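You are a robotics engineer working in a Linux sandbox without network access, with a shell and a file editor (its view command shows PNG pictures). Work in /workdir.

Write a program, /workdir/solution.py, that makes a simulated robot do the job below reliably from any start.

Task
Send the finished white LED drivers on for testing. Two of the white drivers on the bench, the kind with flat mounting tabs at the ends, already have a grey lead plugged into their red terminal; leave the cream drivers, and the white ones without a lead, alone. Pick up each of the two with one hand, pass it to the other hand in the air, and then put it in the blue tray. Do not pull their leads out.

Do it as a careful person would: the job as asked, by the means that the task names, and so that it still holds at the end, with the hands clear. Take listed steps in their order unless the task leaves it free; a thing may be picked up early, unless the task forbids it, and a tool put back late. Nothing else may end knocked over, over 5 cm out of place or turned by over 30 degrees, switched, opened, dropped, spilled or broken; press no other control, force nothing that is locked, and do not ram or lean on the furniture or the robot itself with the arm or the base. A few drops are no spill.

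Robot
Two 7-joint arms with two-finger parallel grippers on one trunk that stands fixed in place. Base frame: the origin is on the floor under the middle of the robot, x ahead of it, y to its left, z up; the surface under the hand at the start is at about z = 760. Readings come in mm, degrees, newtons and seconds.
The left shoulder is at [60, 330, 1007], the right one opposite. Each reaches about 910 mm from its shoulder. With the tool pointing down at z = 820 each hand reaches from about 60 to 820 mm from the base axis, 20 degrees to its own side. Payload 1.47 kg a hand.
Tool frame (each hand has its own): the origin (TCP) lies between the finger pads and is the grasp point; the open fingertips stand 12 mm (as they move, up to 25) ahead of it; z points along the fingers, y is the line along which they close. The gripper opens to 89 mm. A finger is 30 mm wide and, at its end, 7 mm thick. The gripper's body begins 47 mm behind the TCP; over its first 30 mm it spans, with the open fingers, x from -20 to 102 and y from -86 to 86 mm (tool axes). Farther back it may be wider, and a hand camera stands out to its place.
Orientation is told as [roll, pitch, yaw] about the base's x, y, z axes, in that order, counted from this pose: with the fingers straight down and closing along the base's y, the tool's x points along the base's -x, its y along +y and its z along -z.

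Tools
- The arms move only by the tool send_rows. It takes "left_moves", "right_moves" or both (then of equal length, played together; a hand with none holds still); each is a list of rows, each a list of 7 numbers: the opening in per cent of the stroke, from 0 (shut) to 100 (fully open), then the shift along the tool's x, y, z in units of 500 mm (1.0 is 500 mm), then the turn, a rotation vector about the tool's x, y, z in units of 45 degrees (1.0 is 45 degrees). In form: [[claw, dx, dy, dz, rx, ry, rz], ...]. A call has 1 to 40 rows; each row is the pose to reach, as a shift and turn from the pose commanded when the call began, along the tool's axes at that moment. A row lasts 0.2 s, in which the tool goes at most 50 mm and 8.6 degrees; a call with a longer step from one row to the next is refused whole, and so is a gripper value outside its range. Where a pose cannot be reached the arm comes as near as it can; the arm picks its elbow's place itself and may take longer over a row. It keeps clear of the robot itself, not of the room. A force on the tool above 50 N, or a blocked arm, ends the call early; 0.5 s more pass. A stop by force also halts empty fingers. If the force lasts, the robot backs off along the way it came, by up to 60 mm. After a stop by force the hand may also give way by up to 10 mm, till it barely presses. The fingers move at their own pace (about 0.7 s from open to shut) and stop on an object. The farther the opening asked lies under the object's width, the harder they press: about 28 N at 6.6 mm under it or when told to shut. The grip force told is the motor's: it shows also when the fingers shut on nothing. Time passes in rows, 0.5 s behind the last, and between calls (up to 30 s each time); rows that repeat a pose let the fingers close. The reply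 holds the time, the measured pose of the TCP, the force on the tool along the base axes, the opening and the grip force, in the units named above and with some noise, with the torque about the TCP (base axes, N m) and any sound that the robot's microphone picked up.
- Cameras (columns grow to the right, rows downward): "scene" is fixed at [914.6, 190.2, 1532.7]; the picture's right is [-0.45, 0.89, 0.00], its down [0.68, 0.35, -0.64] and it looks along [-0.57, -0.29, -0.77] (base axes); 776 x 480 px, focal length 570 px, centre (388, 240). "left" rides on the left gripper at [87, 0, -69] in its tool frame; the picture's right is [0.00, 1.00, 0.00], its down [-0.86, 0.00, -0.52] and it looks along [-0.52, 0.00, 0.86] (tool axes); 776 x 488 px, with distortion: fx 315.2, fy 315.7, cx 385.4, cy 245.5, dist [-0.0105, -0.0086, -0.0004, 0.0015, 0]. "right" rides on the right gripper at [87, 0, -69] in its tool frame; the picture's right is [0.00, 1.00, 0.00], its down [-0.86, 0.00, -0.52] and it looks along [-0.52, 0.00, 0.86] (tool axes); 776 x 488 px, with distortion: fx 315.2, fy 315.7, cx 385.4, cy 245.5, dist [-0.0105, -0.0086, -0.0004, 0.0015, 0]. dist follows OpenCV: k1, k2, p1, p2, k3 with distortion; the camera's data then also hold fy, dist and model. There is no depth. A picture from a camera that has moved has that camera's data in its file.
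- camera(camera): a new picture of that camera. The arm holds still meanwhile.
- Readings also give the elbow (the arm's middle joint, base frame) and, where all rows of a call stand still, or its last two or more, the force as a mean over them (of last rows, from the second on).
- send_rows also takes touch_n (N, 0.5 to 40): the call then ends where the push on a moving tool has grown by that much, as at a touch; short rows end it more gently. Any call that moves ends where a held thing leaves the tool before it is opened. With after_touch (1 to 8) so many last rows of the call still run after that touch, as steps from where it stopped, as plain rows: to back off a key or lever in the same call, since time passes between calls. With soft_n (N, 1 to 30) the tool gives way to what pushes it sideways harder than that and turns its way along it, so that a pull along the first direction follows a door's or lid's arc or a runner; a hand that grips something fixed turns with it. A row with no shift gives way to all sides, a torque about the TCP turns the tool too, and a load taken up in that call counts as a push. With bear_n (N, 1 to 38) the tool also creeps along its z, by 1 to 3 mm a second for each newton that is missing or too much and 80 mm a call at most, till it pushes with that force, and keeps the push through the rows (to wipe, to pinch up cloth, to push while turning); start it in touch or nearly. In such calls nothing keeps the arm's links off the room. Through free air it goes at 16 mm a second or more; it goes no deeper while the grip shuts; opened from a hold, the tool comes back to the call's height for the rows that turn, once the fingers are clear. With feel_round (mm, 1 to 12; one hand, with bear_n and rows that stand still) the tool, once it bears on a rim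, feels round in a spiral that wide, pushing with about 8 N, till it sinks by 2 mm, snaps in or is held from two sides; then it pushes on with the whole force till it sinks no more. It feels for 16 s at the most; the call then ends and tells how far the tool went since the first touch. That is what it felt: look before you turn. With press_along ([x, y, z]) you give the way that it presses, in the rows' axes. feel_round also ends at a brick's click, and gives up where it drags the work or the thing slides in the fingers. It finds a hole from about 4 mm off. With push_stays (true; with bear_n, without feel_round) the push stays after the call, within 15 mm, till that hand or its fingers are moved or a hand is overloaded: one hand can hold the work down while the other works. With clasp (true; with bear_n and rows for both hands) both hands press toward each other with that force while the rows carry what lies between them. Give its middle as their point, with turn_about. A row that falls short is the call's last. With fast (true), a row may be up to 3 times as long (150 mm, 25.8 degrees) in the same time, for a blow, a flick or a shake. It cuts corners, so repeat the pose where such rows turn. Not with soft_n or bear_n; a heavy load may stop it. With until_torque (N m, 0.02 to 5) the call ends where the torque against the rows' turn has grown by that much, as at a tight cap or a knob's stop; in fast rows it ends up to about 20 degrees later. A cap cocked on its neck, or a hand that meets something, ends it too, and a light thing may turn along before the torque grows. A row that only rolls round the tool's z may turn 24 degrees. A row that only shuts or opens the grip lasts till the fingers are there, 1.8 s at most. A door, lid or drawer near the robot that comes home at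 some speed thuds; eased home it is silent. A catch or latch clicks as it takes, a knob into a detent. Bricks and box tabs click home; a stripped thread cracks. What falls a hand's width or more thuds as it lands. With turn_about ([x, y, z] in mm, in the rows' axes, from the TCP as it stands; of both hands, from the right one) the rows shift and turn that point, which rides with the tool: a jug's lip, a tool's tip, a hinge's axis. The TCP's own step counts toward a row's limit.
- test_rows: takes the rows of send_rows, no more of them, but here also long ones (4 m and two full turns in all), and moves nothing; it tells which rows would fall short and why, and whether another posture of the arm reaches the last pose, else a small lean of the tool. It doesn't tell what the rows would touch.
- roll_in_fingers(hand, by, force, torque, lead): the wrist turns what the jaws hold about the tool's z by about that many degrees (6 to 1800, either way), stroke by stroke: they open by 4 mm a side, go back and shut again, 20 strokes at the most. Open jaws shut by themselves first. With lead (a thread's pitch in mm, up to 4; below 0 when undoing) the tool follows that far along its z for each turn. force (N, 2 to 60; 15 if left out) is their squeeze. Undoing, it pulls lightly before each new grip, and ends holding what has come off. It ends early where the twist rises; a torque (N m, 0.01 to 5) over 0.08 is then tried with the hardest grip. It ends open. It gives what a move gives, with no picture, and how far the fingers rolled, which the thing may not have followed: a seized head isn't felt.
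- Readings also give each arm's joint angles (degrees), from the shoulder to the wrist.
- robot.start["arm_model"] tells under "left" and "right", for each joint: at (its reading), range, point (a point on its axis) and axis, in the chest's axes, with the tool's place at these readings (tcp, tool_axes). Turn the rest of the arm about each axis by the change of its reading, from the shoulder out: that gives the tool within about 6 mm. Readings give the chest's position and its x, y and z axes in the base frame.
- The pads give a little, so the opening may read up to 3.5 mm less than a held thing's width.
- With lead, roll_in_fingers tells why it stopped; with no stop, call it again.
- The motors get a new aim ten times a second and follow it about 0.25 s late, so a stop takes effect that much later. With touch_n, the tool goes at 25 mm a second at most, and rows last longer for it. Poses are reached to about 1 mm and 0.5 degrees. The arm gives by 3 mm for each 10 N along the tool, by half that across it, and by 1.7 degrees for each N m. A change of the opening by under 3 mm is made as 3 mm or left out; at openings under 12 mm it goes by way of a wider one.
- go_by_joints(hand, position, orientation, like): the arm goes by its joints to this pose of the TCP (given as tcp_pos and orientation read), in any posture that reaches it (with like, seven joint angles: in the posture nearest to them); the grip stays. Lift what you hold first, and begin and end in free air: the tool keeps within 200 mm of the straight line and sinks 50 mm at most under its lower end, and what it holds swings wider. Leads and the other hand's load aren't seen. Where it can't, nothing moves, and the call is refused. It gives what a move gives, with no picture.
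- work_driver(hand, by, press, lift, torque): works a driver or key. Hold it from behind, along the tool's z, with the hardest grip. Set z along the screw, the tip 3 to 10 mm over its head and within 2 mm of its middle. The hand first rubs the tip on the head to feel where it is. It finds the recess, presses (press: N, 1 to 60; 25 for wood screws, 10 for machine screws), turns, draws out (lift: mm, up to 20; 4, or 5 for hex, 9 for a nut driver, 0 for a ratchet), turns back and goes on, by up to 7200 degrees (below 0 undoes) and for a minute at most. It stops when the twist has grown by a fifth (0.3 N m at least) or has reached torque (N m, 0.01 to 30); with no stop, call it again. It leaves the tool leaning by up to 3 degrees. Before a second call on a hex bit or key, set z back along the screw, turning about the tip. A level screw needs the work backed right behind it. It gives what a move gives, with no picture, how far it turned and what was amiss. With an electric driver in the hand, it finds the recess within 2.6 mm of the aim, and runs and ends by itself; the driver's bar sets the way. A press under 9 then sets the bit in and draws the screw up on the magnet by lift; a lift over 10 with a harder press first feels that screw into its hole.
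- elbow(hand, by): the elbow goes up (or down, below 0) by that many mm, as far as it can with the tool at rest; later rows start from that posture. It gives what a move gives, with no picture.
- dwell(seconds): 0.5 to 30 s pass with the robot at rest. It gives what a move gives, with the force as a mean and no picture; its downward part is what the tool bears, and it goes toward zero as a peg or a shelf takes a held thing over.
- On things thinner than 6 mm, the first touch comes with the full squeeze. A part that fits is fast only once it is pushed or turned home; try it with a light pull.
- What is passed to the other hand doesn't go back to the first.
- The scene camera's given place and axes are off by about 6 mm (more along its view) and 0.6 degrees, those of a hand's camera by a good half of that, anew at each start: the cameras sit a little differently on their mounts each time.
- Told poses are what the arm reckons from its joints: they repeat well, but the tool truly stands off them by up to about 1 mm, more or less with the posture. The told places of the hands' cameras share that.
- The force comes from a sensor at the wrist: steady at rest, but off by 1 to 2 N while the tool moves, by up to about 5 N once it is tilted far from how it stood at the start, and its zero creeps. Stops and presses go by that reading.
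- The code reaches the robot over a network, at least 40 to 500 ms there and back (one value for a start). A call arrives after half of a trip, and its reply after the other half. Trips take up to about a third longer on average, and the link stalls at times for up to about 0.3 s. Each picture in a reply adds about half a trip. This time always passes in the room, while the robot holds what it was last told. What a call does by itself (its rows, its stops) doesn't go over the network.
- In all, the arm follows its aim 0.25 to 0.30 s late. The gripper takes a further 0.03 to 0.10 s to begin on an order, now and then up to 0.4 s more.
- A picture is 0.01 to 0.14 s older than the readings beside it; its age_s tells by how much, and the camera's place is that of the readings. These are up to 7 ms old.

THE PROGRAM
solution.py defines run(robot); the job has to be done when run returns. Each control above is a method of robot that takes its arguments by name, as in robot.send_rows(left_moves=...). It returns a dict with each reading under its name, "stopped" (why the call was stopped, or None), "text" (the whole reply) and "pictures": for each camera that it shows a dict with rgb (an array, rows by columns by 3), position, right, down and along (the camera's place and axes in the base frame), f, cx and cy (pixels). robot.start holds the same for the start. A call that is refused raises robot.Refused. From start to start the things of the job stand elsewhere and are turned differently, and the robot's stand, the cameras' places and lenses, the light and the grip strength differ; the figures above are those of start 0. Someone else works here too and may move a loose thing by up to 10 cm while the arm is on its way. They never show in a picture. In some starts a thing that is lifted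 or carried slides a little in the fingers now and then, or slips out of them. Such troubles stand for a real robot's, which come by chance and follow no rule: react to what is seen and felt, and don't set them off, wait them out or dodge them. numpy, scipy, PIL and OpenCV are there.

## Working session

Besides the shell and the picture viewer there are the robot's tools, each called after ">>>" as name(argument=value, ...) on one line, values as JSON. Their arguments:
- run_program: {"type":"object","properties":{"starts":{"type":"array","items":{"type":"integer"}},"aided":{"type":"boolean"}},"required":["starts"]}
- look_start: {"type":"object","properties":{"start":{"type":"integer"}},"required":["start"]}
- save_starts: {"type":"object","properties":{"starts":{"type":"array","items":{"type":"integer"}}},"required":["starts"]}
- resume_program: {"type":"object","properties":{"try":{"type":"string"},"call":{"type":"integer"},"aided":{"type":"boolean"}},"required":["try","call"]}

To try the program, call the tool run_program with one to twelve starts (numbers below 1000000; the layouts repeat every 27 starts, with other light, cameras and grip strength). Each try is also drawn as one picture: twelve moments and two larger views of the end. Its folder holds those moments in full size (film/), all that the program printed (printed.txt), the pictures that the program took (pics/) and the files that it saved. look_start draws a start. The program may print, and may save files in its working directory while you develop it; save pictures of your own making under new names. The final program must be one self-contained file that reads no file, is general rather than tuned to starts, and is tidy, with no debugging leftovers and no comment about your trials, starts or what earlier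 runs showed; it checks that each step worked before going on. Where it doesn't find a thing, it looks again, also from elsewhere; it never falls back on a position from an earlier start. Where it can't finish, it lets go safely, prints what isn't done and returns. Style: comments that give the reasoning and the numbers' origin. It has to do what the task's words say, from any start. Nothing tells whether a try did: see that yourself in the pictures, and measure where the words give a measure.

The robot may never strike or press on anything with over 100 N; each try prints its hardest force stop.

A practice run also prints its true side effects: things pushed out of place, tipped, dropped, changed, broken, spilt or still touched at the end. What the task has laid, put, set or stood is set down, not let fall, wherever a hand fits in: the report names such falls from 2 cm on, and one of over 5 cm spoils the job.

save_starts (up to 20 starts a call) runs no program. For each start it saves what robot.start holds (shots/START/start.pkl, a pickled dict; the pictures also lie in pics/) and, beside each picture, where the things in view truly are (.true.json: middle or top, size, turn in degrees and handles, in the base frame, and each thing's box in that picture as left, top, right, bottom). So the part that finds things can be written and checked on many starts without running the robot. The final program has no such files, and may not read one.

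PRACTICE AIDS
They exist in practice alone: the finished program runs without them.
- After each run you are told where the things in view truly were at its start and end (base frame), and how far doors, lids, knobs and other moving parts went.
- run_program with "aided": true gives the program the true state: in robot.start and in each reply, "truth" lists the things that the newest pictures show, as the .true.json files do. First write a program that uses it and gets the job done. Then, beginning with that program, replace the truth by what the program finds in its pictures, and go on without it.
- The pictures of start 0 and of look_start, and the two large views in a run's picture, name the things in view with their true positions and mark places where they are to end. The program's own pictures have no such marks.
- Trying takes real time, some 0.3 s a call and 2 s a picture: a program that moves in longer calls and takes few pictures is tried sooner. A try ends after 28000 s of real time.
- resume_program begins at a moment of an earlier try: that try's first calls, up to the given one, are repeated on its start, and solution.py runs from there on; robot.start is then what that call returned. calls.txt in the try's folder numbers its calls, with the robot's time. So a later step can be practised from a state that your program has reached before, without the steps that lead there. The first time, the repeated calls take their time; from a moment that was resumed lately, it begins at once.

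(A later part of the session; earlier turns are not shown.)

```bash
cd /workdir; cat src/c_face.py src/d_find.py
```

```text
# ------------------------------------------------------------------ the drivers
# A driver's own frame lies in the middle of its housing: x points to the end with the red
# terminal, z out of the printed top, and the lead runs off along -y. All its sizes here were
# measured in rectified close-ups.


def contrast(tone, step, fine):
    """The edges and ink of a rectified picture, capped so that no strong edge outvotes the rest."""
    return np.tanh((blur(tone, fine / step) - blur(tone, 3 * fine / step)) / 0.07)


def standard(values):
    """Centred and of length 1, so that the dot product of two is their correlation."""
    return unit(values - values.mean())


class Face:
    """A flat face of a driver, drawn from its outline and its blocks of print."""

    HALF = 48  # half the side of the square that it is drawn on
    DOT = 0.25  # mm to a pixel of the drawing

    def __init__(self, place, grip, outline, ink):
        self.place = place  # in the driver's frame, z out of the face
        self.grip = grip  # the pose, in the driver's frame, of a tool that comes from this side
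        self.height = 2 * np.linalg.norm(place[:3, 3])  # over the bench when this face is up
        self.outline = np.array(outline, float)
        shade = np.full(grid(self.HALF, self.HALF, self.DOT).shape[:2], 0.7, np.float32)
        inside = np.zeros(shade.shape, np.uint8)
        self._fill(shade, outline, 1.0)  # white plastic, brighter than the shade round it
        self._fill(inside, outline, 1)
        for x0, x1, y0, y1, grey in ink:
            self._fill(shade, [(x0, y0), (x1, y0), (x1, y1), (x0, y1)], grey)
        self.tone = np.log(blur(shade, 0.6 / self.DOT))
        self.area = cv2.dilate(inside, np.ones((17, 17))).astype(np.float32)  # with a rim of 2 mm

    def _fill(self, image, corners, value):
        cv2.fillPoly(image, [np.round((np.array(corners) + self.HALF) / self.DOT).astype(np.int32)], value)

    def _drawn(self, points, step, fine):
        """The contrast that the face should show at a grid of its points, and where that counts."""
        at = ((points[..., :2] + self.HALF) / self.DOT).astype(np.float32)
        tone, area = (cv2.remap(image, at, None, cv2.INTER_LINEAR, borderMode=cv2.BORDER_REPLICATE)
                      for image in (self.tone, self.area))
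        return contrast(tone, step, fine), area > 0.5

    def search(self, view, height, most=4):
        """Rough poses of this face lying level at a height: the best matches over all headings."""
        step, fine = 2.0, 1.6
        ground = view.ground(height, step)
        top = contrast(view.sample(view.tone, ground), step, fine) * view.sees(ground)
        headings = np.arange(0, 360, 6)  # half a step moves a driver's end by one pixel
        scores = []
        for heading in headings:
            wanted, area = self._drawn(apply(level(0, 0, 0, -heading), grid(self.HALF, self.HALF, step)), step, fine)
            wanted[area], wanted[~area] = standard(wanted[area]), 0
            energy = cv2.filter2D(top * top, -1, area.astype(np.float32))
            # The added term keeps the grain of a bare surface from scoring.
            scores.append(cv2.filter2D(top, -1, wanted) / np.sqrt(energy + 0.03 * area.sum()))
        best, which = np.max(scores, axis=0), np.argmax(scores, axis=0)
        rows, columns = np.nonzero((best == cv2.dilate(best, np.ones((15, 15)))) & (best > 0.35))
        order = np.argsort(-best[rows, columns])[:most]
        return [level(*ground[r, c], headings[which[r, c]]) for r, c in zip(rows[order], columns[order])]

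    def fit(self, pose, view):
        """Aligns the face with the view, by Gauss-Newton steps from a pose right to about 3 mm.

        Returns the pose, and the correlation between drawing and picture there.
        """
        probes = [rigid(move[:3], move[3:]) for move in 0.4 * np.eye(6)]
        for fine in (1.6, 0.9):
            step = 0.8 * fine
            points = grid(*(abs(self.outline).max(axis=0) + 7), step)
            wanted, area = self._drawn(points, step, fine)
            wanted = standard(wanted[area])

            def seen(at):
                return standard(contrast(view.sample(view.tone, apply(at, points)), step, fine)[area])

            for _ in range(12):
                now = seen(pose)
                slopes = np.column_stack([(seen(pose @ probe) - now) / 0.4 for probe in probes])
                move = np.linalg.solve(slopes.T @ slopes + 1e-4 * np.eye(6), slopes.T @ (wanted - now))
                pose = pose @ rigid(move[:3], move[3:])
                if abs(move).max() < 0.05:
                    break
            match = float(seen(pose) @ wanted)
            if match < 0.5:
                break
        return pose, match


# Ink is given as x from, x to, y from, y to, and brightness with white as 1.
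# The two grips lie side by side: 33 mm leaves 3 mm between fingers 30 mm wide, and the finger at
# x = 11 ends 5 mm short of the lead. Fingertips reach 23 mm past the TCP, so from 14.5 mm they
# stop 2 mm short of the far face. The hand's camera is over the end away from the lead.
LABEL = Face(
    rigid((0, 0, 10.5)), frame((-1, 0, 0), (0, 0, -1), (11, 0, 14.5)),
    [(-30.2, -17.5), (18, -17.5), (18, 0), (30.2, 0), (30.2, 17.5), (-18, 17.5), (-18, 0), (-30.2, 0)],
    [(-1.4, 20.3, 4.3, 9.1, 0.52), (0.2, 18.8, 10.4, 15.3, 0.65), (22.5, 28.7, 5.9, 12.8, 0.55),  # rating, maker, code
     (-15.7, -6.8, 10.2, 13.7, 0.82), (-15.8, -7.6, 3.9, 7.1, 0.82), (-28.8, -15.8, -10.6, -6.5, 0.8),  # signs
     (-14.7, 15.3, -2.6, -0.4, 0.85), (-8.3, 15.3, -11.6, -3.4, 0.89), (-18, 15.4, -15.5, -13.5, 0.76)])  # small print
PLATE = Face(
    rigid((0, 0, -10.5), (0, 180, 0)), frame((-1, 0, 0), (0, 0, 1), (-22, 0, -14.5)),
    [(-40, 18.5), (-40, 2), (-34.5, 2), (-34.5, -2), (-40, -2), (-40, -11.5), (-34.5, -18.5),
     (40, -18.5), (40, -2), (34.5, -2), (34.5, 2), (40, 2), (40, 11.5), (34.5, 18.5)],
    [(-24, -18, -9, 10, 0.77), (-12, -5.4, -2.6, 4.6, 0.73), (-3, 20, -4, 5.5, 0.91)])  # date, code, lot
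HOUSING = box((-40, 40), (-18.5, 18.5), (-10.5, 10.5))  # round the housing and its tabs


def trace_lead(pose, view):
    """Follows a cable from the red terminal of a driver at this pose.

    Returns how clearly the weakest quarter of it stands out (a step in log brightness), and its
    course in the driver's frame. The lead is stiff, so a parabola describes it.
    """
    along = np.linspace(0.1, 0.9, 40)
    slant, bend = (a.reshape(-1, 1) for a in np.meshgrid(np.arange(-45, 46, 2.5), np.arange(-30, 31, 2.5)))
    courses = np.stack(np.broadcast_arrays(33 + slant * along + bend * along ** 2, -14 - 94 * along, 0.0), axis=-1)
    points = apply(pose, courses.reshape(-1, 1, 3) + np.outer(np.arange(-4, 4.1), (1, 0, 0)))
    points = points.reshape(len(courses), -1, 3)
    profiles = view.sample(view.tone, points).reshape(len(courses), 4, -1, 9).mean(axis=2)
    # Second differences answer to a line of 4 mm, but not to the even slope of a shadow.
    lines = abs(2 * profiles[..., 2:-2] - profiles[..., :-4] - profiles[..., 4:]).max(axis=2) / 2
    clear = np.where(view.sees(points).all(axis=1), lines.min(axis=1), 0)
    return float(clear.max()), courses[np.argmax(clear)]


class Sighting:
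    """A driver as one view shows it."""

    def __init__(self, face, rough, view):
        """Fits the face from a rough pose of it."""
        self.face, self.view = face, view
        fitted, self.match = face.fit(rough, view)
        self.pose = fitted @ inverse(face.place)
        self.centre = self.pose[:3, 3]
        self.tilt = np.degrees(np.arccos(np.clip(fitted[2, 2], -1, 1)))
        # A driver's face correlates at 0.8 to 0.9 with its drawing, other things at under 0.55.
        self.real = self.match > 0.68
        self.lead, self.course = trace_lead(self.pose, view) if self.real else (0.0, None)

    @property
    def wired(self):
        return self.lead > 0.05  # a cable gives 0.06 to 0.2, bare or scratched bench up to 0.03

    def away(self, other):
        return np.linalg.norm(self.centre - other.centre)


def sight_drivers(views, faces, lifts=(0,)):
    """The drivers that lie with one of these faces up, this far above the bench; wired ones first."""
    seen = [Sighting(face, rough, view) for view, face, lift in itertools.product(views, faces, lifts)
            for rough in face.search(view, BENCH + face.height + lift)]
    drivers = []
    for sighting in sorted((s for s in seen if s.real), key=lambda s: (not s.wired, -s.match)):
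        if all(sighting.away(known) > 30 for known in drivers):
            drivers.append(sighting)
    return drivers


def free_shift(sighting, tray):
    """A short way to slide a driver so that both fingers find bare bench beside it (base frame)."""
    step, view = 2.0, sighting.view
    flat = level(*sighting.centre[:2], BENCH + 5, heading_of(sighting.pose))
    points = grid(110, 110, step)
    ground = apply(flat, points)
    busy = np.maximum(abs(contrast(view.sample(view.tone, ground), step, 1.4)) - 0.25, 0)  # edges, less the grain

    # The driver, its shadow and its lead go along with it, so they are not in the way.
    own = np.zeros(view.tone.shape, np.uint8)
    body = view.pixels(apply(sighting.pose, HOUSING * (1.08, 1.15, 1)))
    cv2.fillConvexPoly(own, cv2.convexHull(body).astype(np.int32), 1)
    cable = sighting.course[:, None] + [(-7, 0, 0), (7, 0, 0)]
    cv2.fillPoly(own, [view.pixels(apply(sighting.pose, np.vstack([cable[:, 0], cable[::-1, 1]]))).astype(np.int32)], 1)
    busy[view.sample(own, ground) > 0] = 0
    busy[abs(outside_tray(tray, ground) + 3) < 7] = 1  # the tray's wall

    x, y = points[..., 0], points[..., 1]
    fingers = (abs(x - sighting.face.grip[0, 3]) < 19) & (abs(abs(y) - 25) < 8)
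    housing = (abs(x) < 41) & (abs(y) < 19)
    length = np.hypot(x, y)
    cost = cv2.filter2D(busy.astype(np.float32), -1, 3.0 * fingers + housing) + 0.3 * length
    cost[(length < 8) | (length > 40)] = np.inf
    return flat[:3, :3] @ points[np.unravel_index(np.argmin(cost), cost.shape)]


# ------------------------------------------------------------------ the tray
# Its frame lies on the bench under its middle, with x along the longer side.

TRAY_HALF = np.array([100.0, 75.0])  # at the rim, outside; measured as the drivers were
TRAY_RIM, TRAY_FLOOR = 40.0, 3.0
TRAY_HULL = np.vstack([box((inset - x, x - inset), (inset - y, y - inset), (z,))
                       for x, y in (TRAY_HALF - (4, 0), TRAY_HALF - (0, 4))  # rounded corners
                       for z, inset in ((0, 3), (TRAY_RIM, 0))])  # the walls lean out by 3 mm


def outside_tray(tray, points):
    """How far the points lie outside the tray's outline, seen from above; below 0 is inside."""
    return (abs(apply(inverse(tray), points)[..., :2]) - TRAY_HALF).max(axis=-1)


def tray_evidence(view):
    """For each pixel: 1 for the tray's blue, -1 for other things, 0 where the hand may hide it."""
    _, green, blue = np.moveaxis(np.log(blur(view.rgb, 1.0) + 10), 2, 0)
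    cast = np.median((blue - green)[view.tone >= np.percentile(view.tone, 90)])  # the brightest tenth is white
    # Log blue over green is 0.25 or more on the tray, and 0.1 at most on the bench and the teal floor.
    evidence = np.clip((blue - green - cast - 0.17) / 0.06, -1, 1)
    hidden = evidence[int(view.centre[1] + 0.08 * view.focal[1]):]  # from the fingertips' row down
    hidden[hidden < 0] = 0
    return evidence


def find_tray(views, guess=None):
    """The tray's pose, or None if the views don't show it (near the guess, if there is one)."""
    evidence = [tray_evidence(view) for view in views]
    if guess is None:
        step = 5.0
        ground = apply(level(500, 0, BENCH + TRAY_RIM / 2), grid(450, 750, step))  # all that the arms reach
        votes = sum(view.sample(e, ground) * view.sees(ground) for view, e in zip(views, evidence))
        votes = np.clip(votes, -1, 1).astype(np.float32)
        headings = np.arange(0, 180, 10)
        outs = [outside_tray(level(0, 0, 0, heading), grid(160, 160, step)) for heading in headings]
        scores = [cv2.filter2D(votes, -1, (out < 0) - 0.5 * ((out > 10) & (out < 35))) for out in outs]
        which, row, column = np.unravel_index(np.argmax(scores), np.shape(scores))
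        guess = level(*ground[row, column, :2], BENCH, headings[which])

    def outlines(place):
        for view, e in zip(views, evidence):
            corners = view.pixels(apply(level(place[0], place[1], BENCH, place[2]), TRAY_HULL))
            if (corners > -1e3).all():
                hull = np.round(cv2.convexHull(corners) * 16).astype(np.int32)
                yield e, cv2.fillConvexPoly(np.zeros(e.shape, np.uint8), hull, 255, cv2.LINE_AA, 4)

    first = np.array([*guess[:2, 3], heading_of(guess)])
    place = minimize(lambda at: -sum(np.vdot(e, inside) for e, inside in outlines(at)), first, method="Nelder-Mead",
                     options={"initial_simplex": first + np.vstack([(0, 0, 0), np.diag([10, 10, 6])]),
                              "xatol": 0.2, "fatol": np.inf}).x

    # The outline must be blue but for what lies in it, and a band round it must not be.
    blue = other = beyond = 0
    for e, inside in outlines(place):
        band = cv2.dilate(inside, np.ones((27, 27))) > cv2.dilate(inside, np.ones((11, 11)))
        blue += (e[inside > 0] > 0).sum()
        other += (e[inside > 0] < 0).sum()
        beyond += (e[band] > 0).sum()
    if blue > 5000 and other < 0.5 * blue and beyond < 0.015 * blue:
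        return level(place[0], place[1], BENCH, place[2])
    return None
```

```bash
cd /workdir; cat src/e_arms.py src/f_job.py; cat dev/spy.py; cat dev/lib.py
```

```text
# ------------------------------------------------------------------ the arms

DOWN = np.diag([-1.0, 1.0, -1.0, 1.0])  # the tool at orientation [0, 0, 0]

# Openings in per cent of the 89 mm stroke.
SHUT_ON = 35  # 31 mm: 5 mm under a driver's width presses with some 25 N
BESIDE = 50  # 44.5 mm: 4 mm to spare on each side, yet narrow enough to get between loose leads
WIDE = 62  # 55 mm, for the pass in the air, where nothing is in the way
HELD_WIDTH = (33.5, 39.0)  # a driver reads 35.5 to 37 mm; more means that something else is caught too


class Trouble(Exception):
    """A step has not worked."""


def upright(x, y, z, yaw):
    """The tool pointing straight down."""
    return level(x, y, z, yaw) @ DOWN


def yaw_and_lean(pose):
    """Splits a tool's orientation into a yaw while it points down, and then a lean from there."""
    axis = np.cross((0, 0, -1), pose[:3, 2])
    lean = unit(axis) * np.degrees(np.arctan2(np.linalg.norm(axis), -pose[2, 2]))
    return heading_of(rigid(turn=-lean) @ pose @ DOWN), lean


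class Arm:
    """One arm: its readings, its camera and what it holds."""

    def __init__(self, name, side):
        self.name, self.side = name, side
        self.camera = Camera()
        self.opening = 100
        self.load = None  # the pose of a held driver in the tool's frame
        self.face = None  # the face of it that is turned to this hand

    def read(self, reply):
        self.pose = rigid(reply[self.name + "_tcp_pos"])
        self.pose[:3, :3] = Rotation.from_euler("xyz", reply[self.name + "_orientation"], degrees=True).as_matrix()
        self.pose = self.pose @ DOWN
        self.width = reply[self.name + "_gripper_width"]
        self.wrist = reply[self.name + "_joint angles"][6]

    @property
    def gripping(self):
        return HELD_WIDTH[0] < self.width < HELD_WIDTH[1]

    def from_shoulder(self, point):
        """The way from the shoulder to a point, seen from above: ahead, and inward."""
        return np.array([point[0] - 60, 330 - self.side * point[1]])

    def reaches(self, point):
        """Whether the upright tool gets there: the arm gives out at 690 mm, less the grip's offset."""
        return np.linalg.norm(self.from_shoulder(point)) < 665

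    def twist(self, point, yaw):
        """About the angle of the last joint for this yaw at this point; it turns to 175 either way."""
        ahead, inward = self.from_shoulder(point)
        return self.side * yaw + np.degrees(np.arctan2(inward, ahead)) - 181

    def path(self, goal):
        """A straight way to the goal that turns the wrist within its range.

        Returns the pose as a function of the share done, and the way's length and turn.
        """
        begin, end = self.pose[:3, 3], goal[:3, 3]
        (yaw0, lean0), (yaw1, lean1) = yaw_and_lean(self.pose), yaw_and_lean(goal)
        yaw0 += self.side * 360 * round((self.wrist - self.twist(begin, yaw0)) / 360)
        if apart(self.pose, goal)[1] < 30:  # the elbow makes up for a little beyond the range
            yaw1 += 360 * round((yaw0 - yaw1) / 360)
        else:
            yaw1 -= self.side * 360 * round(self.twist(end, yaw1) / 360)

        def pose_at(share):
            return (rigid(begin + share * (end - begin), lean0 + share * (lean1 - lean0))
                    @ upright(0, 0, 0, yaw0 + share * (yaw1 - yaw0)))

        return pose_at, np.linalg.norm(end - begin), np.hypot(yaw1 - yaw0, np.linalg.norm(lean1 - lean0))


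class Body:
    """Moves the two arms, and notices when a move fails or a held driver is gone."""

    def __init__(self, robot):
        self.robot = robot
        self.arms = Arm("left", 1), Arm("right", -1)
        self.read(robot.start)

    def read(self, reply):
        for arm in self.arms:
            arm.read(reply)
        for arm in self.arms:
            if arm.load is not None and arm.width < HELD_WIDTH[0]:
                arm.load = None
                raise Trouble(f"the driver slipped out of the {arm.name} hand")

    def look(self, arm):
        return View(self.robot.camera(camera=arm.name)["pictures"][arm.name], arm.camera)

    def grip(self, arm, opening):
        arm.opening = opening
        self.read(self.robot.send_rows(**{arm.name + "_moves": [[opening, 0, 0, 0, 0, 0, 0]] * 3}))

    def move(self, goals, pace=35.0, touch=None):
        """Takes each arm to its goal, at so many mm a row. Tells whether a touch ended the move."""
        for _ in range(2):  # a second go after a stop for no lasting reason, or to make up a shortfall
            stopped = self._follow(goals, pace, touch)
            if stopped and "as much as was asked" in stopped:
                return True
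            misses = {arm: apart(arm.pose, goal) for arm, goal in goals.items()}
            short = [arm for arm, (gap, angle) in misses.items() if gap > 3 or angle > 2.5]
            if not short:
                return False
            if stopped and "left the tool" not in stopped:
                break
        raise Trouble(f"the {short[0].name} arm did not get where it should ({stopped or 'out of reach'})")

    def _follow(self, goals, pace, touch):
        paths = {arm: arm.path(goal) for arm, goal in goals.items()}
        # A row may turn by 8.6 degrees, and a call's rotation vectors must stay under half a turn.
        count = int(np.ceil(max(max(length / pace, turn / 7.5, 1) for _, length, turn in paths.values())))
        shares = np.append(np.arange(1, count + 1) / count, 1.0)
        for part in np.array_split(shares, -(-len(shares) // 22)):
            call = {"touch_n": touch} if touch else {}
            for arm, (pose_at, _, _) in paths.items():
                steps = [inverse(pose_at(part[0] - 1 / count)) @ pose_at(share) for share in part]
                call[arm.name + "_moves"] = [[arm.opening, *(s[:3, 3] / 500).tolist(), *(turn_of(s) / 45).tolist()]
                                             for s in steps]
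            reply = self.robot.send_rows(**call)
            self.read(reply)
            if reply["stopped"]:
                return reply["stopped"]
        return None


# ------------------------------------------------------------------ the job

CARRY = BENCH + 190  # TCP height for travel: what hangs from the hand clears stacks 125 mm tall
PASS = BENCH + 220  # for the pass: the lead hangs down by 140 mm, over a rim 40 mm high


def back(pose, distance):
    """The tool's pose drawn back along its fingers."""
    return pose @ rigid((0, 0, -distance))


def raised(pose, height):
    """The pose moved straight up or down to this height."""
    return rigid((0, 0, height - pose[2, 3])) @ pose


class Driver:
    """One of the two drivers that are to be sent on."""

    def __init__(self, seen):
        self.seen = seen  # its latest sighting
        self.passed = False


class Job(Body):
    def __init__(self, robot):
        super().__init__(robot)
        self.drivers = []
        self.tray = None

    def other(self, arm):
        return self.arms[arm is self.arms[0]]

    # ---- looking

    def survey(self, spots):
        """Looks at a spot of the bench with each of these arms, from three sides."""
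        views = {arm: [self.look(arm)] if not arm.camera.pairs else [] for arm in spots}
        yaws = (0, 90, 180) if min(arm.wrist for arm in spots) < -60 else (180, 90, 0)
        for arm in spots:
            arm.opening = 100
        for yaw in yaws:
            self.move({arm: upright(x, y, PASS, arm.side * yaw) for arm, (x, y) in spots.items()})
            for arm in spots:
                views[arm].append(self.look(arm))
        for arm in spots:
            arm.camera.calibrate(views[arm])
        return [view for arm in spots for view in views[arm][-3:]]

    def sweeps(self):
        """Views of the bench, from further places each time that more are asked for."""
        for x, y in ((520, 200), (620, 330), (450, 450), (420, 170)):
            yield self.survey({arm: (x, arm.side * y) for arm in self.arms})

    def find_all(self):
        views, wired = [], []
        for fresh in self.sweeps():
            views += fresh
            self.tray = find_tray(views)
            wired = [s for s in sight_drivers(views, [LABEL]) if s.wired]
            if len(wired) < 2:
                wired = [s for s in sight_drivers(views, [LABEL, PLATE], (0, 20)) if s.wired]
            if len(wired) >= 2 and self.tray is not None:
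                break
        if self.tray is None or not wired:
            raise Trouble("the blue tray was not found" if wired else "no wired driver was found")
        wired = sorted(wired, key=lambda s: -s.lead)[:2]
        # The one nearer the tray goes first, so that the other is not carried over it.
        self.drivers = [Driver(s) for s in sorted(wired, key=lambda s: np.linalg.norm(s.centre - self.tray[:3, 3]))]
        self.giver, self.taker = self.arms[::1 if wired[0].centre[1] > self.tray[1, 3] else -1]

    def tell_apart(self, driver, sightings):
        """Of these sightings, the wired one nearest to where this driver was, leaving out the other driver."""
        wired = [s for s in sightings if s.wired]
        for other in self.drivers:
            nearest = min(wired, key=other.seen.away, default=None)
            if other is not driver and nearest and nearest.away(other.seen) < 25:
                wired.remove(nearest)
        return min(wired, key=driver.seen.away, default=None)

    def look_again(self, arm, driver, expected=None):
        """A fresh sighting of a driver that should lie under the hand."""
        view, face = self.look(arm), driver.seen.face
        seen = Sighting(face, (driver.seen.pose if expected is None else expected) @ face.place, view)
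        if not seen.real:
            seen = self.tell_apart(driver, sight_drivers([view], [LABEL, PLATE]))
        if seen is None:
            raise Trouble("the driver is not where it was")
        driver.seen = seen
        return seen

    def find_again(self, driver, spot):
        """Looks for a driver, first round this spot and then all over the bench."""
        arm = self.arms[bool(spot[1] < 0)]
        self.park(self.other(arm))
        spot = np.clip(spot[:2], (400, -450), (620, 450))

        def rounds():
            yield self.survey({arm: spot})
            yield from self.sweeps()

        for views in rounds():
            self.tray = find_tray(views) if find_tray(views) is not None else self.tray
            for lifts in ((0,), (18, 36)):  # on the bench, or else propped up on something
                seen = self.tell_apart(driver, sight_drivers(views, [LABEL, PLATE], lifts))
                if seen:
                    driver.seen = seen
                    return
        raise Trouble("a driver that was lost could not be found again")

    def in_tray(self, driver):
        corners = apply(driver.seen.pose, HOUSING)
        return outside_tray(self.tray, corners).max() < 0 and driver.seen.centre[2] < BENCH + TRAY_RIM - 10

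    # ---- moving

    def rise(self, *arms):
        low = {arm: raised(arm.pose, CARRY) for arm in arms if arm.pose[2, 3] < CARRY - 5}
        if low:
            self.move(low)

    def parking(self, arm):
        return upright(400, arm.side * 400, PASS + 20, 180)

    def park(self, arm):
        if apart(arm.pose, self.parking(arm))[0] > 5:
            self.rise(arm)
            self.move({arm: self.parking(arm)})

    def grasp_of(self, seen):
        """The tool's pose for gripping a driver as it lies."""
        top = seen.pose @ seen.face.place
        if seen.tilt < 7:  # one view gives tilt to 4 degrees and height to 3 mm: within that, it lies flat
            floor = BENCH + (TRAY_FLOOR if outside_tray(self.tray, seen.centre) < 0 else 0)
            height = top[2, 3] if top[2, 3] > floor + seen.face.height + 4 else floor + seen.face.height
            top = level(*top[:2, 3], height, heading_of(top))
        return top @ inverse(seen.face.place) @ seen.face.grip

    def close_in(self, arm, driver):
        """Brings the open hand to just over a driver, by looking and correcting in turn."""
        arm.opening = BESIDE
        for distance in (110, 40):
            for _ in range(4):
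                grasp = self.grasp_of(driver.seen)
                goal = back(grasp, distance)
                if np.linalg.norm(goal[:2, 3] - arm.pose[:2, 3]) > 12 or apart(goal, arm.pose)[1] > 12:
                    self.rise(arm)
                    self.move({arm: raised(goal, CARRY)})
                    self.move({arm: back(grasp, 110)})
                if self.move({arm: goal}, touch=5 if distance < 110 else None):
                    raise Trouble("something stands in the way of the hand")
                seen = self.look_again(arm, driver)
                gap, angle = apart(grasp, self.grasp_of(seen))
                if gap < 10 and angle < 10:
                    break
            else:
                raise Trouble("the driver does not keep its place")
            if distance == 110:
                overview = seen
        return overview

    def pick(self, arm, driver):
        """Takes a driver off the bench with a deep grip, and lifts it."""
        self.park(self.other(arm))
        for _ in range(4):
            overview = self.close_in(arm, driver)
            grasp = self.grasp_of(driver.seen)
            self.move({arm: back(grasp, 30)})
            self.move({arm: grasp}, touch=3)
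            short = -apply(inverse(grasp), arm.pose[:3, 3])[2]
            if short > 13:  # the fingers are not 6 mm down the sides
                raise Trouble("there is no room for the fingers beside the driver")
            if short > 1:
                self.move({arm: back(arm.pose, 1 if short < 3.5 else 2)})  # off what they touched
            self.grip(arm, SHUT_ON)
            if arm.gripping and short < 3.5:
                arm.load, arm.face = inverse(arm.pose) @ grasp @ inverse(driver.seen.face.grip), driver.seen.face
                self.rise(arm)
                return
            # A finger has come down on something low. A shallow grip would not last, but it will
            # do to slide the driver clear.
            shift = rigid(free_shift(overview, self.tray))
            self.move({arm: rigid((0, 0, 1)) @ shift @ arm.pose}, pace=5)
            self.grip(arm, BESIDE)
            self.move({arm: back(arm.pose, 100)})
            self.look_again(arm, driver, shift @ driver.seen.pose)
        raise Trouble("no firm grip on the driver")

    def feel_load(self, arm):
        """Looks how the driver sits in the hand now: it may have slid out along the fingers."""
        view = self.look(arm)
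        best = max((Sighting(arm.face, arm.pose @ rigid((0, 0, slid)) @ arm.load @ arm.face.place, view)
                    for slid in (0, 4, 8)), key=lambda s: s.match)
        if best.real:
            # The jaws leave it free only to shift along x and z and to pitch about y.
            change = inverse(arm.pose) @ best.pose @ inverse(arm.load)
            middle = inverse(arm.pose) @ best.pose
            arm.load = rigid(turn=(0, turn_of(change)[1], 0)) @ arm.load
            arm.load[:3, 3] = middle[0, 3], 0, middle[2, 3]

    def hand_over(self, driver):
        """Passes the driver in the air, with the hands level and face to face."""
        giver, taker = self.giver, self.taker
        x, y = np.clip((giver.pose[:2, 3] + self.tray[:2, 3]) / 2, (480, -60), (540, 60))  # where both arms are at ease
        offer = frame((1, 0, 0), (0, -giver.side, 0), (x, y, PASS))
        facing = offer @ rigid(turn=(180, 0, 0))
        taker.opening = WIDE
        self.move({giver: upright(x, y + giver.side * 60, PASS, 180), taker: upright(x, y + taker.side * 250, PASS, 180)})
        other_face = PLATE if giver.face is LABEL else LABEL
        beside = giver.face.grip[0, 3] - other_face.grip[0, 3]
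        self.move({giver: offer, taker: facing @ rigid((beside, 0, -100))})
        self.feel_load(giver)
        depth = apply(giver.load, other_face.grip[:3, 3])[2]
        take = giver.pose @ rigid((beside, 0, depth), (180, 0, 0))
        self.move({taker: back(take, 30)})
        if self.move({taker: take}, touch=5):
            raise Trouble("the taking hand met something")
        self.grip(taker, SHUT_ON)
        if not taker.gripping:
            raise Trouble("the taking hand got no grip")
        taker.load, taker.face = inverse(taker.pose) @ giver.pose @ giver.load, other_face
        giver.load = None
        self.grip(giver, WIDE)
        driver.passed = True
        self.move({giver: back(giver.pose, 100)})
        self.move({giver: upright(x - 30, y + giver.side * 250, PASS + 20, 180),
                   taker: upright(x, y + taker.side * 120, PASS, 180)})

    def slots(self, face):
        """The two poses of a driver in the tray: across its ends, each lead running along it.

        45 mm from the middle leaves room for a finger at the wall and for the lead's 135 mm; 8 mm
        toward the red end lets each lead pass the tab of the other driver.
        """
        flip = rigid() if face is LABEL else rigid(turn=(0, 180, 0))
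        return [self.tray @ level(0, 0, TRAY_FLOOR + 10.5, heading) @ flip @ rigid((8, 45, 0)) for heading in (90, 270)]

    def place(self, driver):
        """Sets the held driver down in the tray."""
        arm = self.taker
        inside = [d.seen.centre for d in self.drivers if d is not driver and self.in_tray(d)]

        def cost(slot):
            crowding = sum(max(0, 80 - np.linalg.norm(slot[:3, 3] - centre)) for centre in inside)
            return 10 * crowding + arm.path(slot @ inverse(arm.load))[2]

        for _ in range(4):
            slot = min(self.slots(arm.face), key=cost)
            release = slot @ inverse(arm.load)
            self.rise(arm)
            self.move({arm: upright(*self.tray[:2, 3], CARRY, yaw_and_lean(release)[0])})
            view = self.look(arm)
            tray = find_tray([view])
            if tray is None:
                raise Trouble("the tray is not where it was")
            moved = np.linalg.norm(tray[:3, 3] - self.tray[:3, 3]) > 15
            change = tray @ inverse(self.tray)
            if abs(heading_of(change)) > 90:
                change = tray @ level(0, 0, 0, 180) @ inverse(self.tray)
            self.tray = change @ self.tray
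            inside = [apply(change, centre) for centre in inside]
            if moved:
                continue
            slot = change @ slot
            release = slot @ inverse(arm.load)
            self.move({arm: raised(release, release[2, 3] + 60)})
            tray = find_tray([self.look(arm)], self.tray)
            if tray is not None and apart(tray, self.tray)[0] < 8:
                break
        else:
            raise Trouble("the tray does not keep its place")
        self.set_down(arm, release)
        driver.seen.face = arm.face
        self.look_again(arm, driver, slot)

    def set_down(self, arm, release):
        """Lowers the held driver till it bears, lets go and lifts the hand off."""
        self.move({arm: raised(release, release[2, 3] + 16)})
        self.move({arm: raised(release, release[2, 3] - 8)}, touch=2.5)
        arm.load = None
        self.grip(arm, BESIDE)
        self.move({arm: back(arm.pose, 120)})

    def deliver(self, driver):
        for _ in range(6):
            try:
                if self.taker.load is None:
                    if driver.passed and self.in_tray(driver):
                        return True
                    if driver.passed and self.taker.reaches(driver.seen.centre):
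                        self.pick(self.taker, driver)
                    else:
                        driver.passed = False
                        self.pick(self.giver, driver)
                        self.hand_over(driver)
                self.place(driver)
                if self.in_tray(driver):
                    return True
            except Trouble as trouble:
                print("Trouble:", trouble)
                self.regroup(driver)
        return False

    def regroup(self, driver):
        busy = [arm for arm in self.arms if arm.opening != 100 and apart(arm.pose, self.parking(arm))[0] > 5]
        arm = self.taker if driver.passed else self.giver
        spot = arm.pose[:3, 3].copy()
        for arm in self.arms:
            if arm.load is None and arm.opening < BESIDE:
                self.grip(arm, BESIDE)
        self.move({arm: back(arm.pose, 60) for arm in busy})
        self.rise(*self.arms)
        self.move({arm: self.parking(arm) for arm in self.arms})
        self.find_again(driver, spot)


def run(robot):
    job = Job(robot)
    try:
        job.find_all()
        for driver in job.drivers:
            print(job.deliver(driver))
        job.park(job.taker)
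    except Trouble as trouble:
        print("Not done:", trouble)


# ---- DEV ONLY
import pickle, time as _time, traceback
_run = run
_log = lambda *a: open('log.txt', 'a').write(' '.join(str(x) for x in a) + '\n')
_say = print
def print(*a): _log('PRINT', *a); _say(*a)
def _r(x, n=1): return np.round(np.asarray(x, float), n).tolist()
class Spy:
    def __init__(s, robot): s.r = robot; s.start = robot.start; s.Refused = robot.Refused; s.last = robot.start; s.n = 0; s.calls = 0; s.job = None; s.truth = None
    def where(s): return '>'.join(f.name for f in traceback.extract_stack() if f.name in vars(Job) or f.name in ('grip',))
    def camera(s, camera):
        r = s.r.camera(camera=camera); s.calls += 1; s.truth = r.get('truth')
        arm = s.job.arms[camera == 'right']
        pickle.dump(dict(r, state={k: v for k, v in s.last.items() if k not in ('pictures', 'arm_model')}, mount=arm.camera.mount, where=s.where(), tray=s.job.tray), open(f'{s.n:02d}_{camera[0]}.pkl', 'wb'))
        _log(f'#{s.calls} pic {s.n:02d}_{camera[0]}', s.where()); s.n += 1
        return r
    def __getattr__(s, name):
        def call(**k):
            w = s.where(); r = getattr(s.r, name)(**k); s.calls += 1
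            if name == 'test_rows': return r
            s.last = r
            hs = [h for h in ('left', 'right') if h + '_moves' in k or k.get('hand') == h]
            _log(f'#{s.calls} t={r["time"]}', name[:4], w, *[f'{h[0]}{_r(r[h+"_tcp_pos"])}{_r(r[h+"_orientation"],0)} w{r[h+"_gripper_width"]} J{[int(j) for j in r[h+"_joint angles"]]}' for h in hs], (r['stopped'] or '')[:90])
            if 'sabotage' in globals(): r = s.last = sabotage(s, w, r) or r
            return r
        return call
_S = Sighting.__init__
def _si(self, face, rough, view):
    _S(self, face, rough, view)
    if self.match > 0.55:
        ts = [t for t in (SPY.truth or []) if t['name'] == 'wired flanged led driver']
        t = min(ts, key=lambda t: np.linalg.norm(t['centre'] - self.centre), default=None)
        _log('     seen', [k for k, v in globals().items() if v is face][0], _r(self.centre), 'hd', round(heading_of(self.pose)), 'tilt', round(self.tilt), 'm', round(self.match, 2), 'lead', round(self.lead, 2), 'err', t and _r(self.centre - t['centre']))
Sighting.__init__ = _si
_ft = find_tray
def find_tray(views, guess=None):
    t = _ft(views, guess); _log('     tray', None if t is None else (_r(t[:2, 3]), round(heading_of(t), 1))); return t
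_J = Job.__init__
def _ji(self, robot): SPY.job = self; _J(self, robot)
Job.__init__ = _ji
def run(robot):
    global SPY
    SPY = Spy(robot); t = _time.process_time()
    try: _run(SPY)
    except Exception: _log(traceback.format_exc()); raise
    _log('END cpu', round(_time.process_time() - t))
import sys,pickle,glob,time
for f in sorted(glob.glob('/workdir/src/[a-z]_*.py')): exec(open(f).read())
np.set_printoptions(suppress=True,linewidth=200)
def L(f):
    r=pickle.load(open(f,'rb')); c=Camera(); c.mount=r.get('mount',np.eye(4)); h=list(r['pictures'])[0]; r['view']=View(r['pictures'][h],c); r['hand']=h
    a=Arm(h,1 if h=='left' else -1); a.read(r['state']); r['arm']=a; return r
def truth(r): return [t for t in r['truth'] if t['name']=='wired flanged led driver']
def bgr(v): return v.rgb[:,:,::-1].astype(np.uint8).copy()
def sheet(ims,cols,out='/workdir/dev/t.jpg'):
    ims=list(ims)
    while len(ims)%cols: ims.append(ims[0]*0)
    cv2.imwrite(out,np.vstack([np.hstack(ims[k:k+cols]) for k in range(0,len(ims),cols)]),[1,88])
```

```bash
cd /workdir; cat dev/show.py | head -30; ls runs; ls runs/011_start3; grep -n "pic" runs/011_start3/log.txt | cut -c1-100
```

```text
import sys,pickle,cv2,numpy as np,os
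def mont(files,out='/workdir/dev/t.jpg',cols=2,sc=1):
    ims=[]
    for f in files:
        r=pickle.load(open(f,'rb'))
        for k,p in r['pictures'].items():
            im=p['rgb'][:,:,::-1].copy(); im=cv2.copyMakeBorder(im,0,488-im.shape[0],0,0,0)
            cv2.putText(im,os.path.basename(os.path.dirname(f))+'/'+os.path.basename(f)[:-4]+' '+k,(5,20),0,0.6,(0,0,255),2); ims.append(im)
    while len(ims)%cols: ims.append(ims[0]*0)
    m=np.vstack([np.hstack(ims[k:k+cols]) for k in range(0,len(ims),cols)])
    cv2.imwrite(out,cv2.resize(m,None,fx=sc,fy=sc,interpolation=cv2.INTER_AREA),[1,90])
if __name__=='__main__': mont(sys.argv[1:])
003_start0
004_start0
005_start0
006_start0
007_start1
007_start10
007_start11
007_start12
007_start2
007_start3
007_start4
007_start5
007_start6
007_start7
007_start8
007_start9
008_start12
008_start13
008_start14
008_start7
009_start12
009_start7
010_start1
010_start2
010_start3
010_start4
010_start5
010_start6
010_start8
010_start9
011_start3
00_l.pkl
01_r.pkl
02_l.pkl
03_r.pkl
04_l.pkl
05_r.pkl
06_l.pkl
07_r.pkl
08_l.pkl
09_l.pkl
10_l.pkl
11_l.pkl
12_l.pkl
13_l.pkl
14_r.pkl
15_r.pkl
16_r.pkl
17_l.pkl
18_l.pkl
19_l.pkl
20_r.pkl
21_r.pkl
22_r.pkl
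calls.txt
film
film.png
log.txt
pics
printed.txt
solution.py
1:#1 pic 00_l find_all>sweeps>survey
2:#2 pic 01_r find_all>sweeps>survey
4:#4 pic 02_l find_all>sweeps>survey
5:#5 pic 03_r find_all>sweeps>survey
7:#7 pic 04_l find_all>sweeps>survey
8:#8 pic 05_r find_all>sweeps>survey
10:#10 pic 06_l find_all>sweeps>survey
11:#11 pic 07_r find_all>sweeps>survey
20:#12 t=24.2 send deliver>pick>park r[399.8, -399.8, 999.0][-0.0, 0.0, -180.0] w88.8 J[34, -33, -38
21:#13 t=26.4 send deliver>pick>close_in l[446.3, 135.6, 950.4][0.0, 0.0, 134.0] w44.8 J[38, -6, -11
22:#14 t=27.6 send deliver>pick>close_in l[445.1, 136.5, 895.3][0.0, 0.0, 133.0] w44.8 J[37, -2, -11
23:#15 t=29.0 send deliver>pick>close_in l[445.0, 136.6, 894.8][-0.0, 0.0, 134.0] w44.8 J[37, -2, -1
24:#16 pic 08_l deliver>pick>close_in>look_again
26:#17 t=32.8 send deliver>pick>close_in l[445.4, 137.6, 825.3][-0.0, -0.0, 133.0] w44.8 J[37, 6, -1
27:#18 pic 09_l deliver>pick>close_in>look_again
29:#19 t=34.1 send deliver>pick l[445.4, 136.1, 814.7][-0.0, -0.0, 133.0] w44.8 J[36, 7, -10, 136, 1
30:#20 t=36.0 send deliver>pick l[445.8, 135.1, 790.9][0.0, 0.0, 133.0] w44.8 J[36, 11, -9, 136, 3, 
31:#21 t=37.0 send deliver>pick l[445.6, 135.3, 793.2][0.0, 0.0, 133.0] w44.8 J[36, 10, -9, 136, 3, 
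32:#22 t=38.4 send deliver>pick>grip l[445.6, 135.3, 793.1][0.0, 0.0, 133.0] w35.5 J[36, 10, -9, 136
33:#23 t=40.8 send deliver>pick l[421.6, 161.5, 793.3][0.0, 0.0, 133.0] w35.5 J[35, 5, -10, 143, 2, 
34:#24 t=42.2 send deliver>pick>grip l[420.8, 162.1, 793.4][0.0, 0.0, 133.0] w44.8 J[35, 5, -10, 143
35:#25 t=43.6 send deliver>pick l[421.4, 162.5, 893.8][0.0, 0.0, 133.0] w44.8 J[34, -8, -9, 138, -1,
36:#26 pic 10_l deliver>pick>look_again
38:#27 t=44.9 send deliver>pick>close_in l[420.7, 161.5, 894.9][0.0, 0.0, 133.0] w44.8 J[34, -8, -9,
39:#28 pic 11_l deliver>pick>close_in>look_again
41:#29 t=48.8 send deliver>pick>close_in l[420.7, 161.3, 825.2][-0.0, -0.0, 133.0] w44.8 J[34, 0, -9
42:#30 pic 12_l deliver>pick>close_in>look_again
44:#31 t=50.0 send deliver>pick l[421.5, 162.1, 814.8][-0.0, -0.0, 133.0] w44.8 J[34, 2, -9, 142, 0,
45:#32 t=52.0 send deliver>pick l[420.4, 161.4, 784.8][-0.0, -0.0, 133.0] w44.8 J[34, 6, -8, 143, 1,
46:#33 t=53.9 send deliver>pick>grip l[420.4, 161.4, 785.5][-0.0, -0.0, 133.0] w35.5 J[34, 6, -8, 14
47:#34 t=55.7 send deliver>pick>rise l[420.6, 160.9, 949.9][-0.0, -0.0, 133.0] w35.5 J[33, -12, -7, 
50:#37 pic 13_l deliver>hand_over>feel_load
60:#45 pic 14_r deliver>place
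63:#47 pic 15_r deliver>place
69:#52 pic 16_r deliver>place>look_again
72:#53 t=83.4 send deliver>pick>park>rise r[526.2, -185.4, 950.0][-0.0, 0.0, 158.0] w44.8 J[56, 5, -
73:#54 t=86.0 send deliver>pick>park r[399.7, -399.4, 1000.0][0.0, 0.0, 180.0] w44.8 J[43, -37, -44,
74:#55 t=90.2 send deliver>pick>close_in l[536.5, 232.4, 949.5][0.0, 0.0, 58.0] w44.8 J[14, 4, -3, 1
75:#56 t=91.3 send deliver>pick>close_in l[536.0, 231.8, 895.2][-0.0, 0.0, 58.0] w44.8 J[14, 7, -3, 
76:#57 t=92.3 send deliver>pick>close_in l[536.4, 232.6, 895.3][-0.0, 0.0, 58.0] w44.8 J[14, 7, -3, 
77:#58 pic 17_l deliver>pick>close_in>look_again
79:#59 t=96.2 send deliver>pick>close_in l[537.0, 232.9, 824.5][0.0, 0.0, 57.0] w44.8 J[14, 15, -2, 
80:#60 pic 18_l deliver>pick>close_in>look_again
82:#61 t=97.6 send deliver>pick l[536.5, 232.5, 815.5][-0.0, -0.0, 57.0] w44.8 J[14, 15, -2, 124, 0,
83:#62 t=99.6 send deliver>pick l[537.0, 231.8, 785.2][0.0, 0.0, 57.0] w44.8 J[13, 19, -2, 124, 1, 3
84:#63 t=101.5 send deliver>pick>grip l[537.3, 231.6, 785.9][-0.0, 0.0, 57.0] w35.5 J[13, 19, -2, 12
85:#64 t=103.3 send deliver>pick>rise l[537.9, 232.4, 949.9][-0.0, 0.0, 57.0] w35.5 J[12, 4, -1, 114
88:#67 pic 19_l deliver>hand_over>feel_load
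98:#76 pic 20_r deliver>place
101:#78 pic 21_r deliver>place
107:#83 pic 22_r deliver>place>look_again
```

>>> run_program(starts=[7,12], aided=true)

```text
start 7: the program ran to its end; ended at 116 s after 64 calls; force stops 0; side effects: none; picture: runs/012_start7/film.png
truly, at the start (base frame, mm): wired flanged led driver middle [555.0, 127.0, 770.0], turned -137.0 degrees; tray wired top [583.0, -298.0, 763.0], turned 116.0 degrees; wired flanged led driver middle [632.0, 222.0, 770.0], turned 147.0 degrees; flanged led driver middle [684.0, 335.0, 874.0], turned 30.0 degrees; flanged led driver middle [655.0, 302.0, 833.0], turned 27.0 degrees; flanged led driver middle [683.0, 337.0, 853.0], turned 30.0 degrees; flanged led driver middle [653.0, 305.0, 812.0], turned 28.0 degrees; flanged led driver middle [720.0, 350.0, 874.0], turned 30.0 degrees; flanged led driver middle [683.0, 336.0, 833.0], turned 30.0 degrees; flanged led driver middle [718.0, 353.0, 853.0], turned 29.0 degrees; flanged led driver middle [654.0, 303.0, 791.0], turned 28.0 degrees; flanged led driver middle [682.0, 338.0, 812.0], turned 31.0 degrees; terminal release button middle [654.0, 240.0, 775.0], slid to -0.0 (shut 0.0, open 2.0); flanged led driver middle [716.0, 356.0, 833.0], turned 29.0 degrees; lead plug middle [601.0, 238.0, 766.0], turned to 0.4 degrees (shut 0.0, open 75.0); lead cable middle [572.0, 195.0, 772.0], turned to 1.6 degrees (shut 0.0, open 75.0)
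truly, at the end (base frame, mm): wired flanged led driver middle [546.0, -164.0, 770.0], turned -64.0 degrees; tray wired top [572.0, -284.0, 763.0], turned 116.0 degrees; wired flanged led driver middle [632.0, 222.0, 770.0], turned 147.0 degrees; terminal release button middle [518.0, -168.0, 775.0], slid to -0.0 (shut 0.0, open 2.0); output lead middle [508.0, -155.0, 772.0], turned -64.0 degrees; lead cable middle [487.0, -128.0, 772.0], turned to 1.9 degrees (shut 0.0, open 75.0); TO TEST tray middle [572.0, -284.0, 780.0], turned 116.0 degrees; lead plug middle [454.0, -87.0, 765.0], turned to 0.6 degrees (shut 0.0, open 75.0); lead plug middle [646.0, -10.0, 765.0], turned to -0.8 degrees (shut 0.0, open 75.0); lead plug middle [686.0, -5.0, 764.0], turned to -0.1 degrees (shut 0.0, open 75.0); led driver middle [780.0, -200.0, 770.0], turned 20.0 degrees; lead plug middle [501.0, 51.0, 764.0], turned to -0.7 degrees (shut 0.0, open 75.0); terminal screwdriver middle [760.0, -332.0, 768.0], turned -78.0 degrees; lead plug middle [582.0, 55.0, 768.0], turned to -0.5 degrees (shut 0.0, open 75.0); lead plug middle [553.0, 64.0, 766.0], turned to -0.2 degrees (shut 0.0, open 75.0); lead plug middle [599.0, 76.0, 764.0], turned to 0.0 degrees (shut 0.0, open 75.0)
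truly, parts that move: terminal release button slides from 0 (shut) to 2 (open) mm: -0 at the start, -0 to -0 on the way, -0 at the end; lead plug turns from 0 (shut) to 75 (open) degrees: 0.4 at the start, 0.4 to 0.9 on the way, 0.9 at the end; lead cable turns from 0 (shut) to 75 (open) degrees: 1.6 at the start, 1.6 to 2 on the way, 1.9 at the end; lead cable turns from 0 (shut) to 75 (open) degrees: 1.6 at the start, 1.6 to 1.6 on the way, 1.6 at the end; lead plug turns from 0 (shut) to 75 (open) degrees: 0.4 at the start, 0.4 to 0.4 on the way, 0.4 at the end; lead plug turns from 0 (shut) to 75 (open) degrees: -0.9 at the start, -0.9 to 0.1 on the way, 0.1 at the end; lead plug turns from 0 (shut) to 75 (open) degrees: -1.4 at the start, -1.4 to -1.4 on the way, -1.4 at the end; lead cable turns from 0 (shut) to 75 (open) degrees: -1.2 at the start, -1.2 to -1.2 on the way, -1.2 at the end
Trouble: the driver slipped out of the left hand
Trouble: there is no room for the fingers beside the driver
Not done: the left arm did not get where it should (out of reach)

start 12: the program ran to its end; ended at 182 s after 85 calls; force stops 0; side effects: none; picture: runs/012_start12/film.png
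truly, at the start (base frame, mm): wired flanged led driver middle [455.0, 127.0, 770.0], turned -137.0 degrees; tray wired top [477.0, -384.0, 763.0], turned 135.0 degrees; wired flanged led driver middle [532.0, 222.0, 770.0], turned 147.0 degrees; TO TEST tray middle [477.0, -384.0, 780.0], turned 135.0 degrees; lead plug middle [462.0, 86.0, 769.0], turned to -1.4 degrees (shut 0.0, open 75.0); terminal screwdriver middle [660.0, -332.0, 768.0], turned -78.0 degrees; terminal release button middle [443.0, 153.0, 775.0], slid to -0.0 (shut 0.0, open 2.0); lead plug middle [482.0, 55.0, 768.0], turned to -0.5 degrees (shut 0.0, open 75.0); lead plug middle [453.0, 64.0, 766.0], turned to -0.2 degrees (shut 0.0, open 75.0); lead cable middle [448.0, 74.0, 762.0], turned to -0.6 degrees (shut 0.0, open 75.0); lead cable middle [499.0, 90.0, 765.0], turned to -0.2 degrees (shut 0.0, open 75.0); lead cable middle [511.0, 105.0, 767.0], turned to -1.2 degrees (shut 0.0, open 75.0); output lead middle [486.0, 88.0, 762.0], turned -68.0 degrees; output lead middle [452.0, 166.0, 772.0], turned -137.0 degrees; lead plug middle [499.0, 76.0, 764.0], turned to 0.0 degrees (shut 0.0, open 75.0); lead cable middle [523.0, 88.0, 768.0], turned to -1.0 degrees (shut 0.0, open 75.0)
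truly, at the end (base frame, mm): wired flanged led driver middle [441.0, -356.0, 774.0], turned 134.0 degrees; tray wired top [478.0, -384.0, 763.0], turned 135.0 degrees; wired flanged led driver middle [515.0, -414.0, 774.0], turned -44.0 degrees; flanged led driver middle [555.0, 302.0, 833.0], turned 27.0 degrees; flanged led driver middle [584.0, 335.0, 874.0], turned 30.0 degrees; output lead middle [437.0, -395.0, 773.0], turned 134.0 degrees; flanged led driver middle [583.0, 337.0, 853.0], turned 30.0 degrees; flanged led driver middle [553.0, 305.0, 812.0], turned 28.0 degrees; lead cable middle [455.0, -424.0, 771.0], turned to -3.5 degrees (shut 0.0, open 75.0); lead plug middle [491.0, 144.0, 764.0], turned to 0.1 degrees (shut 0.0, open 75.0); TO TEST tray middle [478.0, -384.0, 780.0], turned 135.0 degrees; flanged led driver middle [583.0, 336.0, 833.0], turned 30.0 degrees; flanged led driver middle [620.0, 350.0, 874.0], turned 30.0 degrees; lead plug middle [457.0, -313.0, 773.0], turned to -1.5 degrees (shut 0.0, open 75.0); flanged led driver middle [554.0, 303.0, 791.0], turned 28.0 degrees; lead plug middle [532.0, 131.0, 764.0], turned to -0.9 degrees (shut 0.0, open 75.0)
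truly, parts that move: lead plug turns from 0 (shut) to 75 (open) degrees: -1.4 at the start, -1.4 to -1.4 on the way, -1.4 at the end; terminal release button slides from 0 (shut) to 2 (open) mm: -0 at the start, -0 to -0 on the way, -0 at the end; lead plug turns from 0 (shut) to 75 (open) degrees: -0.5 at the start, -0.5 to -0.5 on the way, -0.5 at the end; lead plug turns from 0 (shut) to 75 (open) degrees: -0.2 at the start, -0.2 to -0.2 on the way, -0.2 at the end; lead cable turns from 0 (shut) to 75 (open) degrees: -0.6 at the start, -0.6 to -0.6 on the way, -0.6 at the end; lead cable turns from 0 (shut) to 75 (open) degrees: -0.2 at the start, -0.2 to -0.2 on the way, -0.2 at the end; lead cable turns from 0 (shut) to 75 (open) degrees: -1.2 at the start, -1.2 to -1.2 on the way, -1.2 at the end; lead plug turns from 0 (shut) to 75 (open) degrees: 0 at the start, 0 to 0 on the way, 0 at the end
True
True
```

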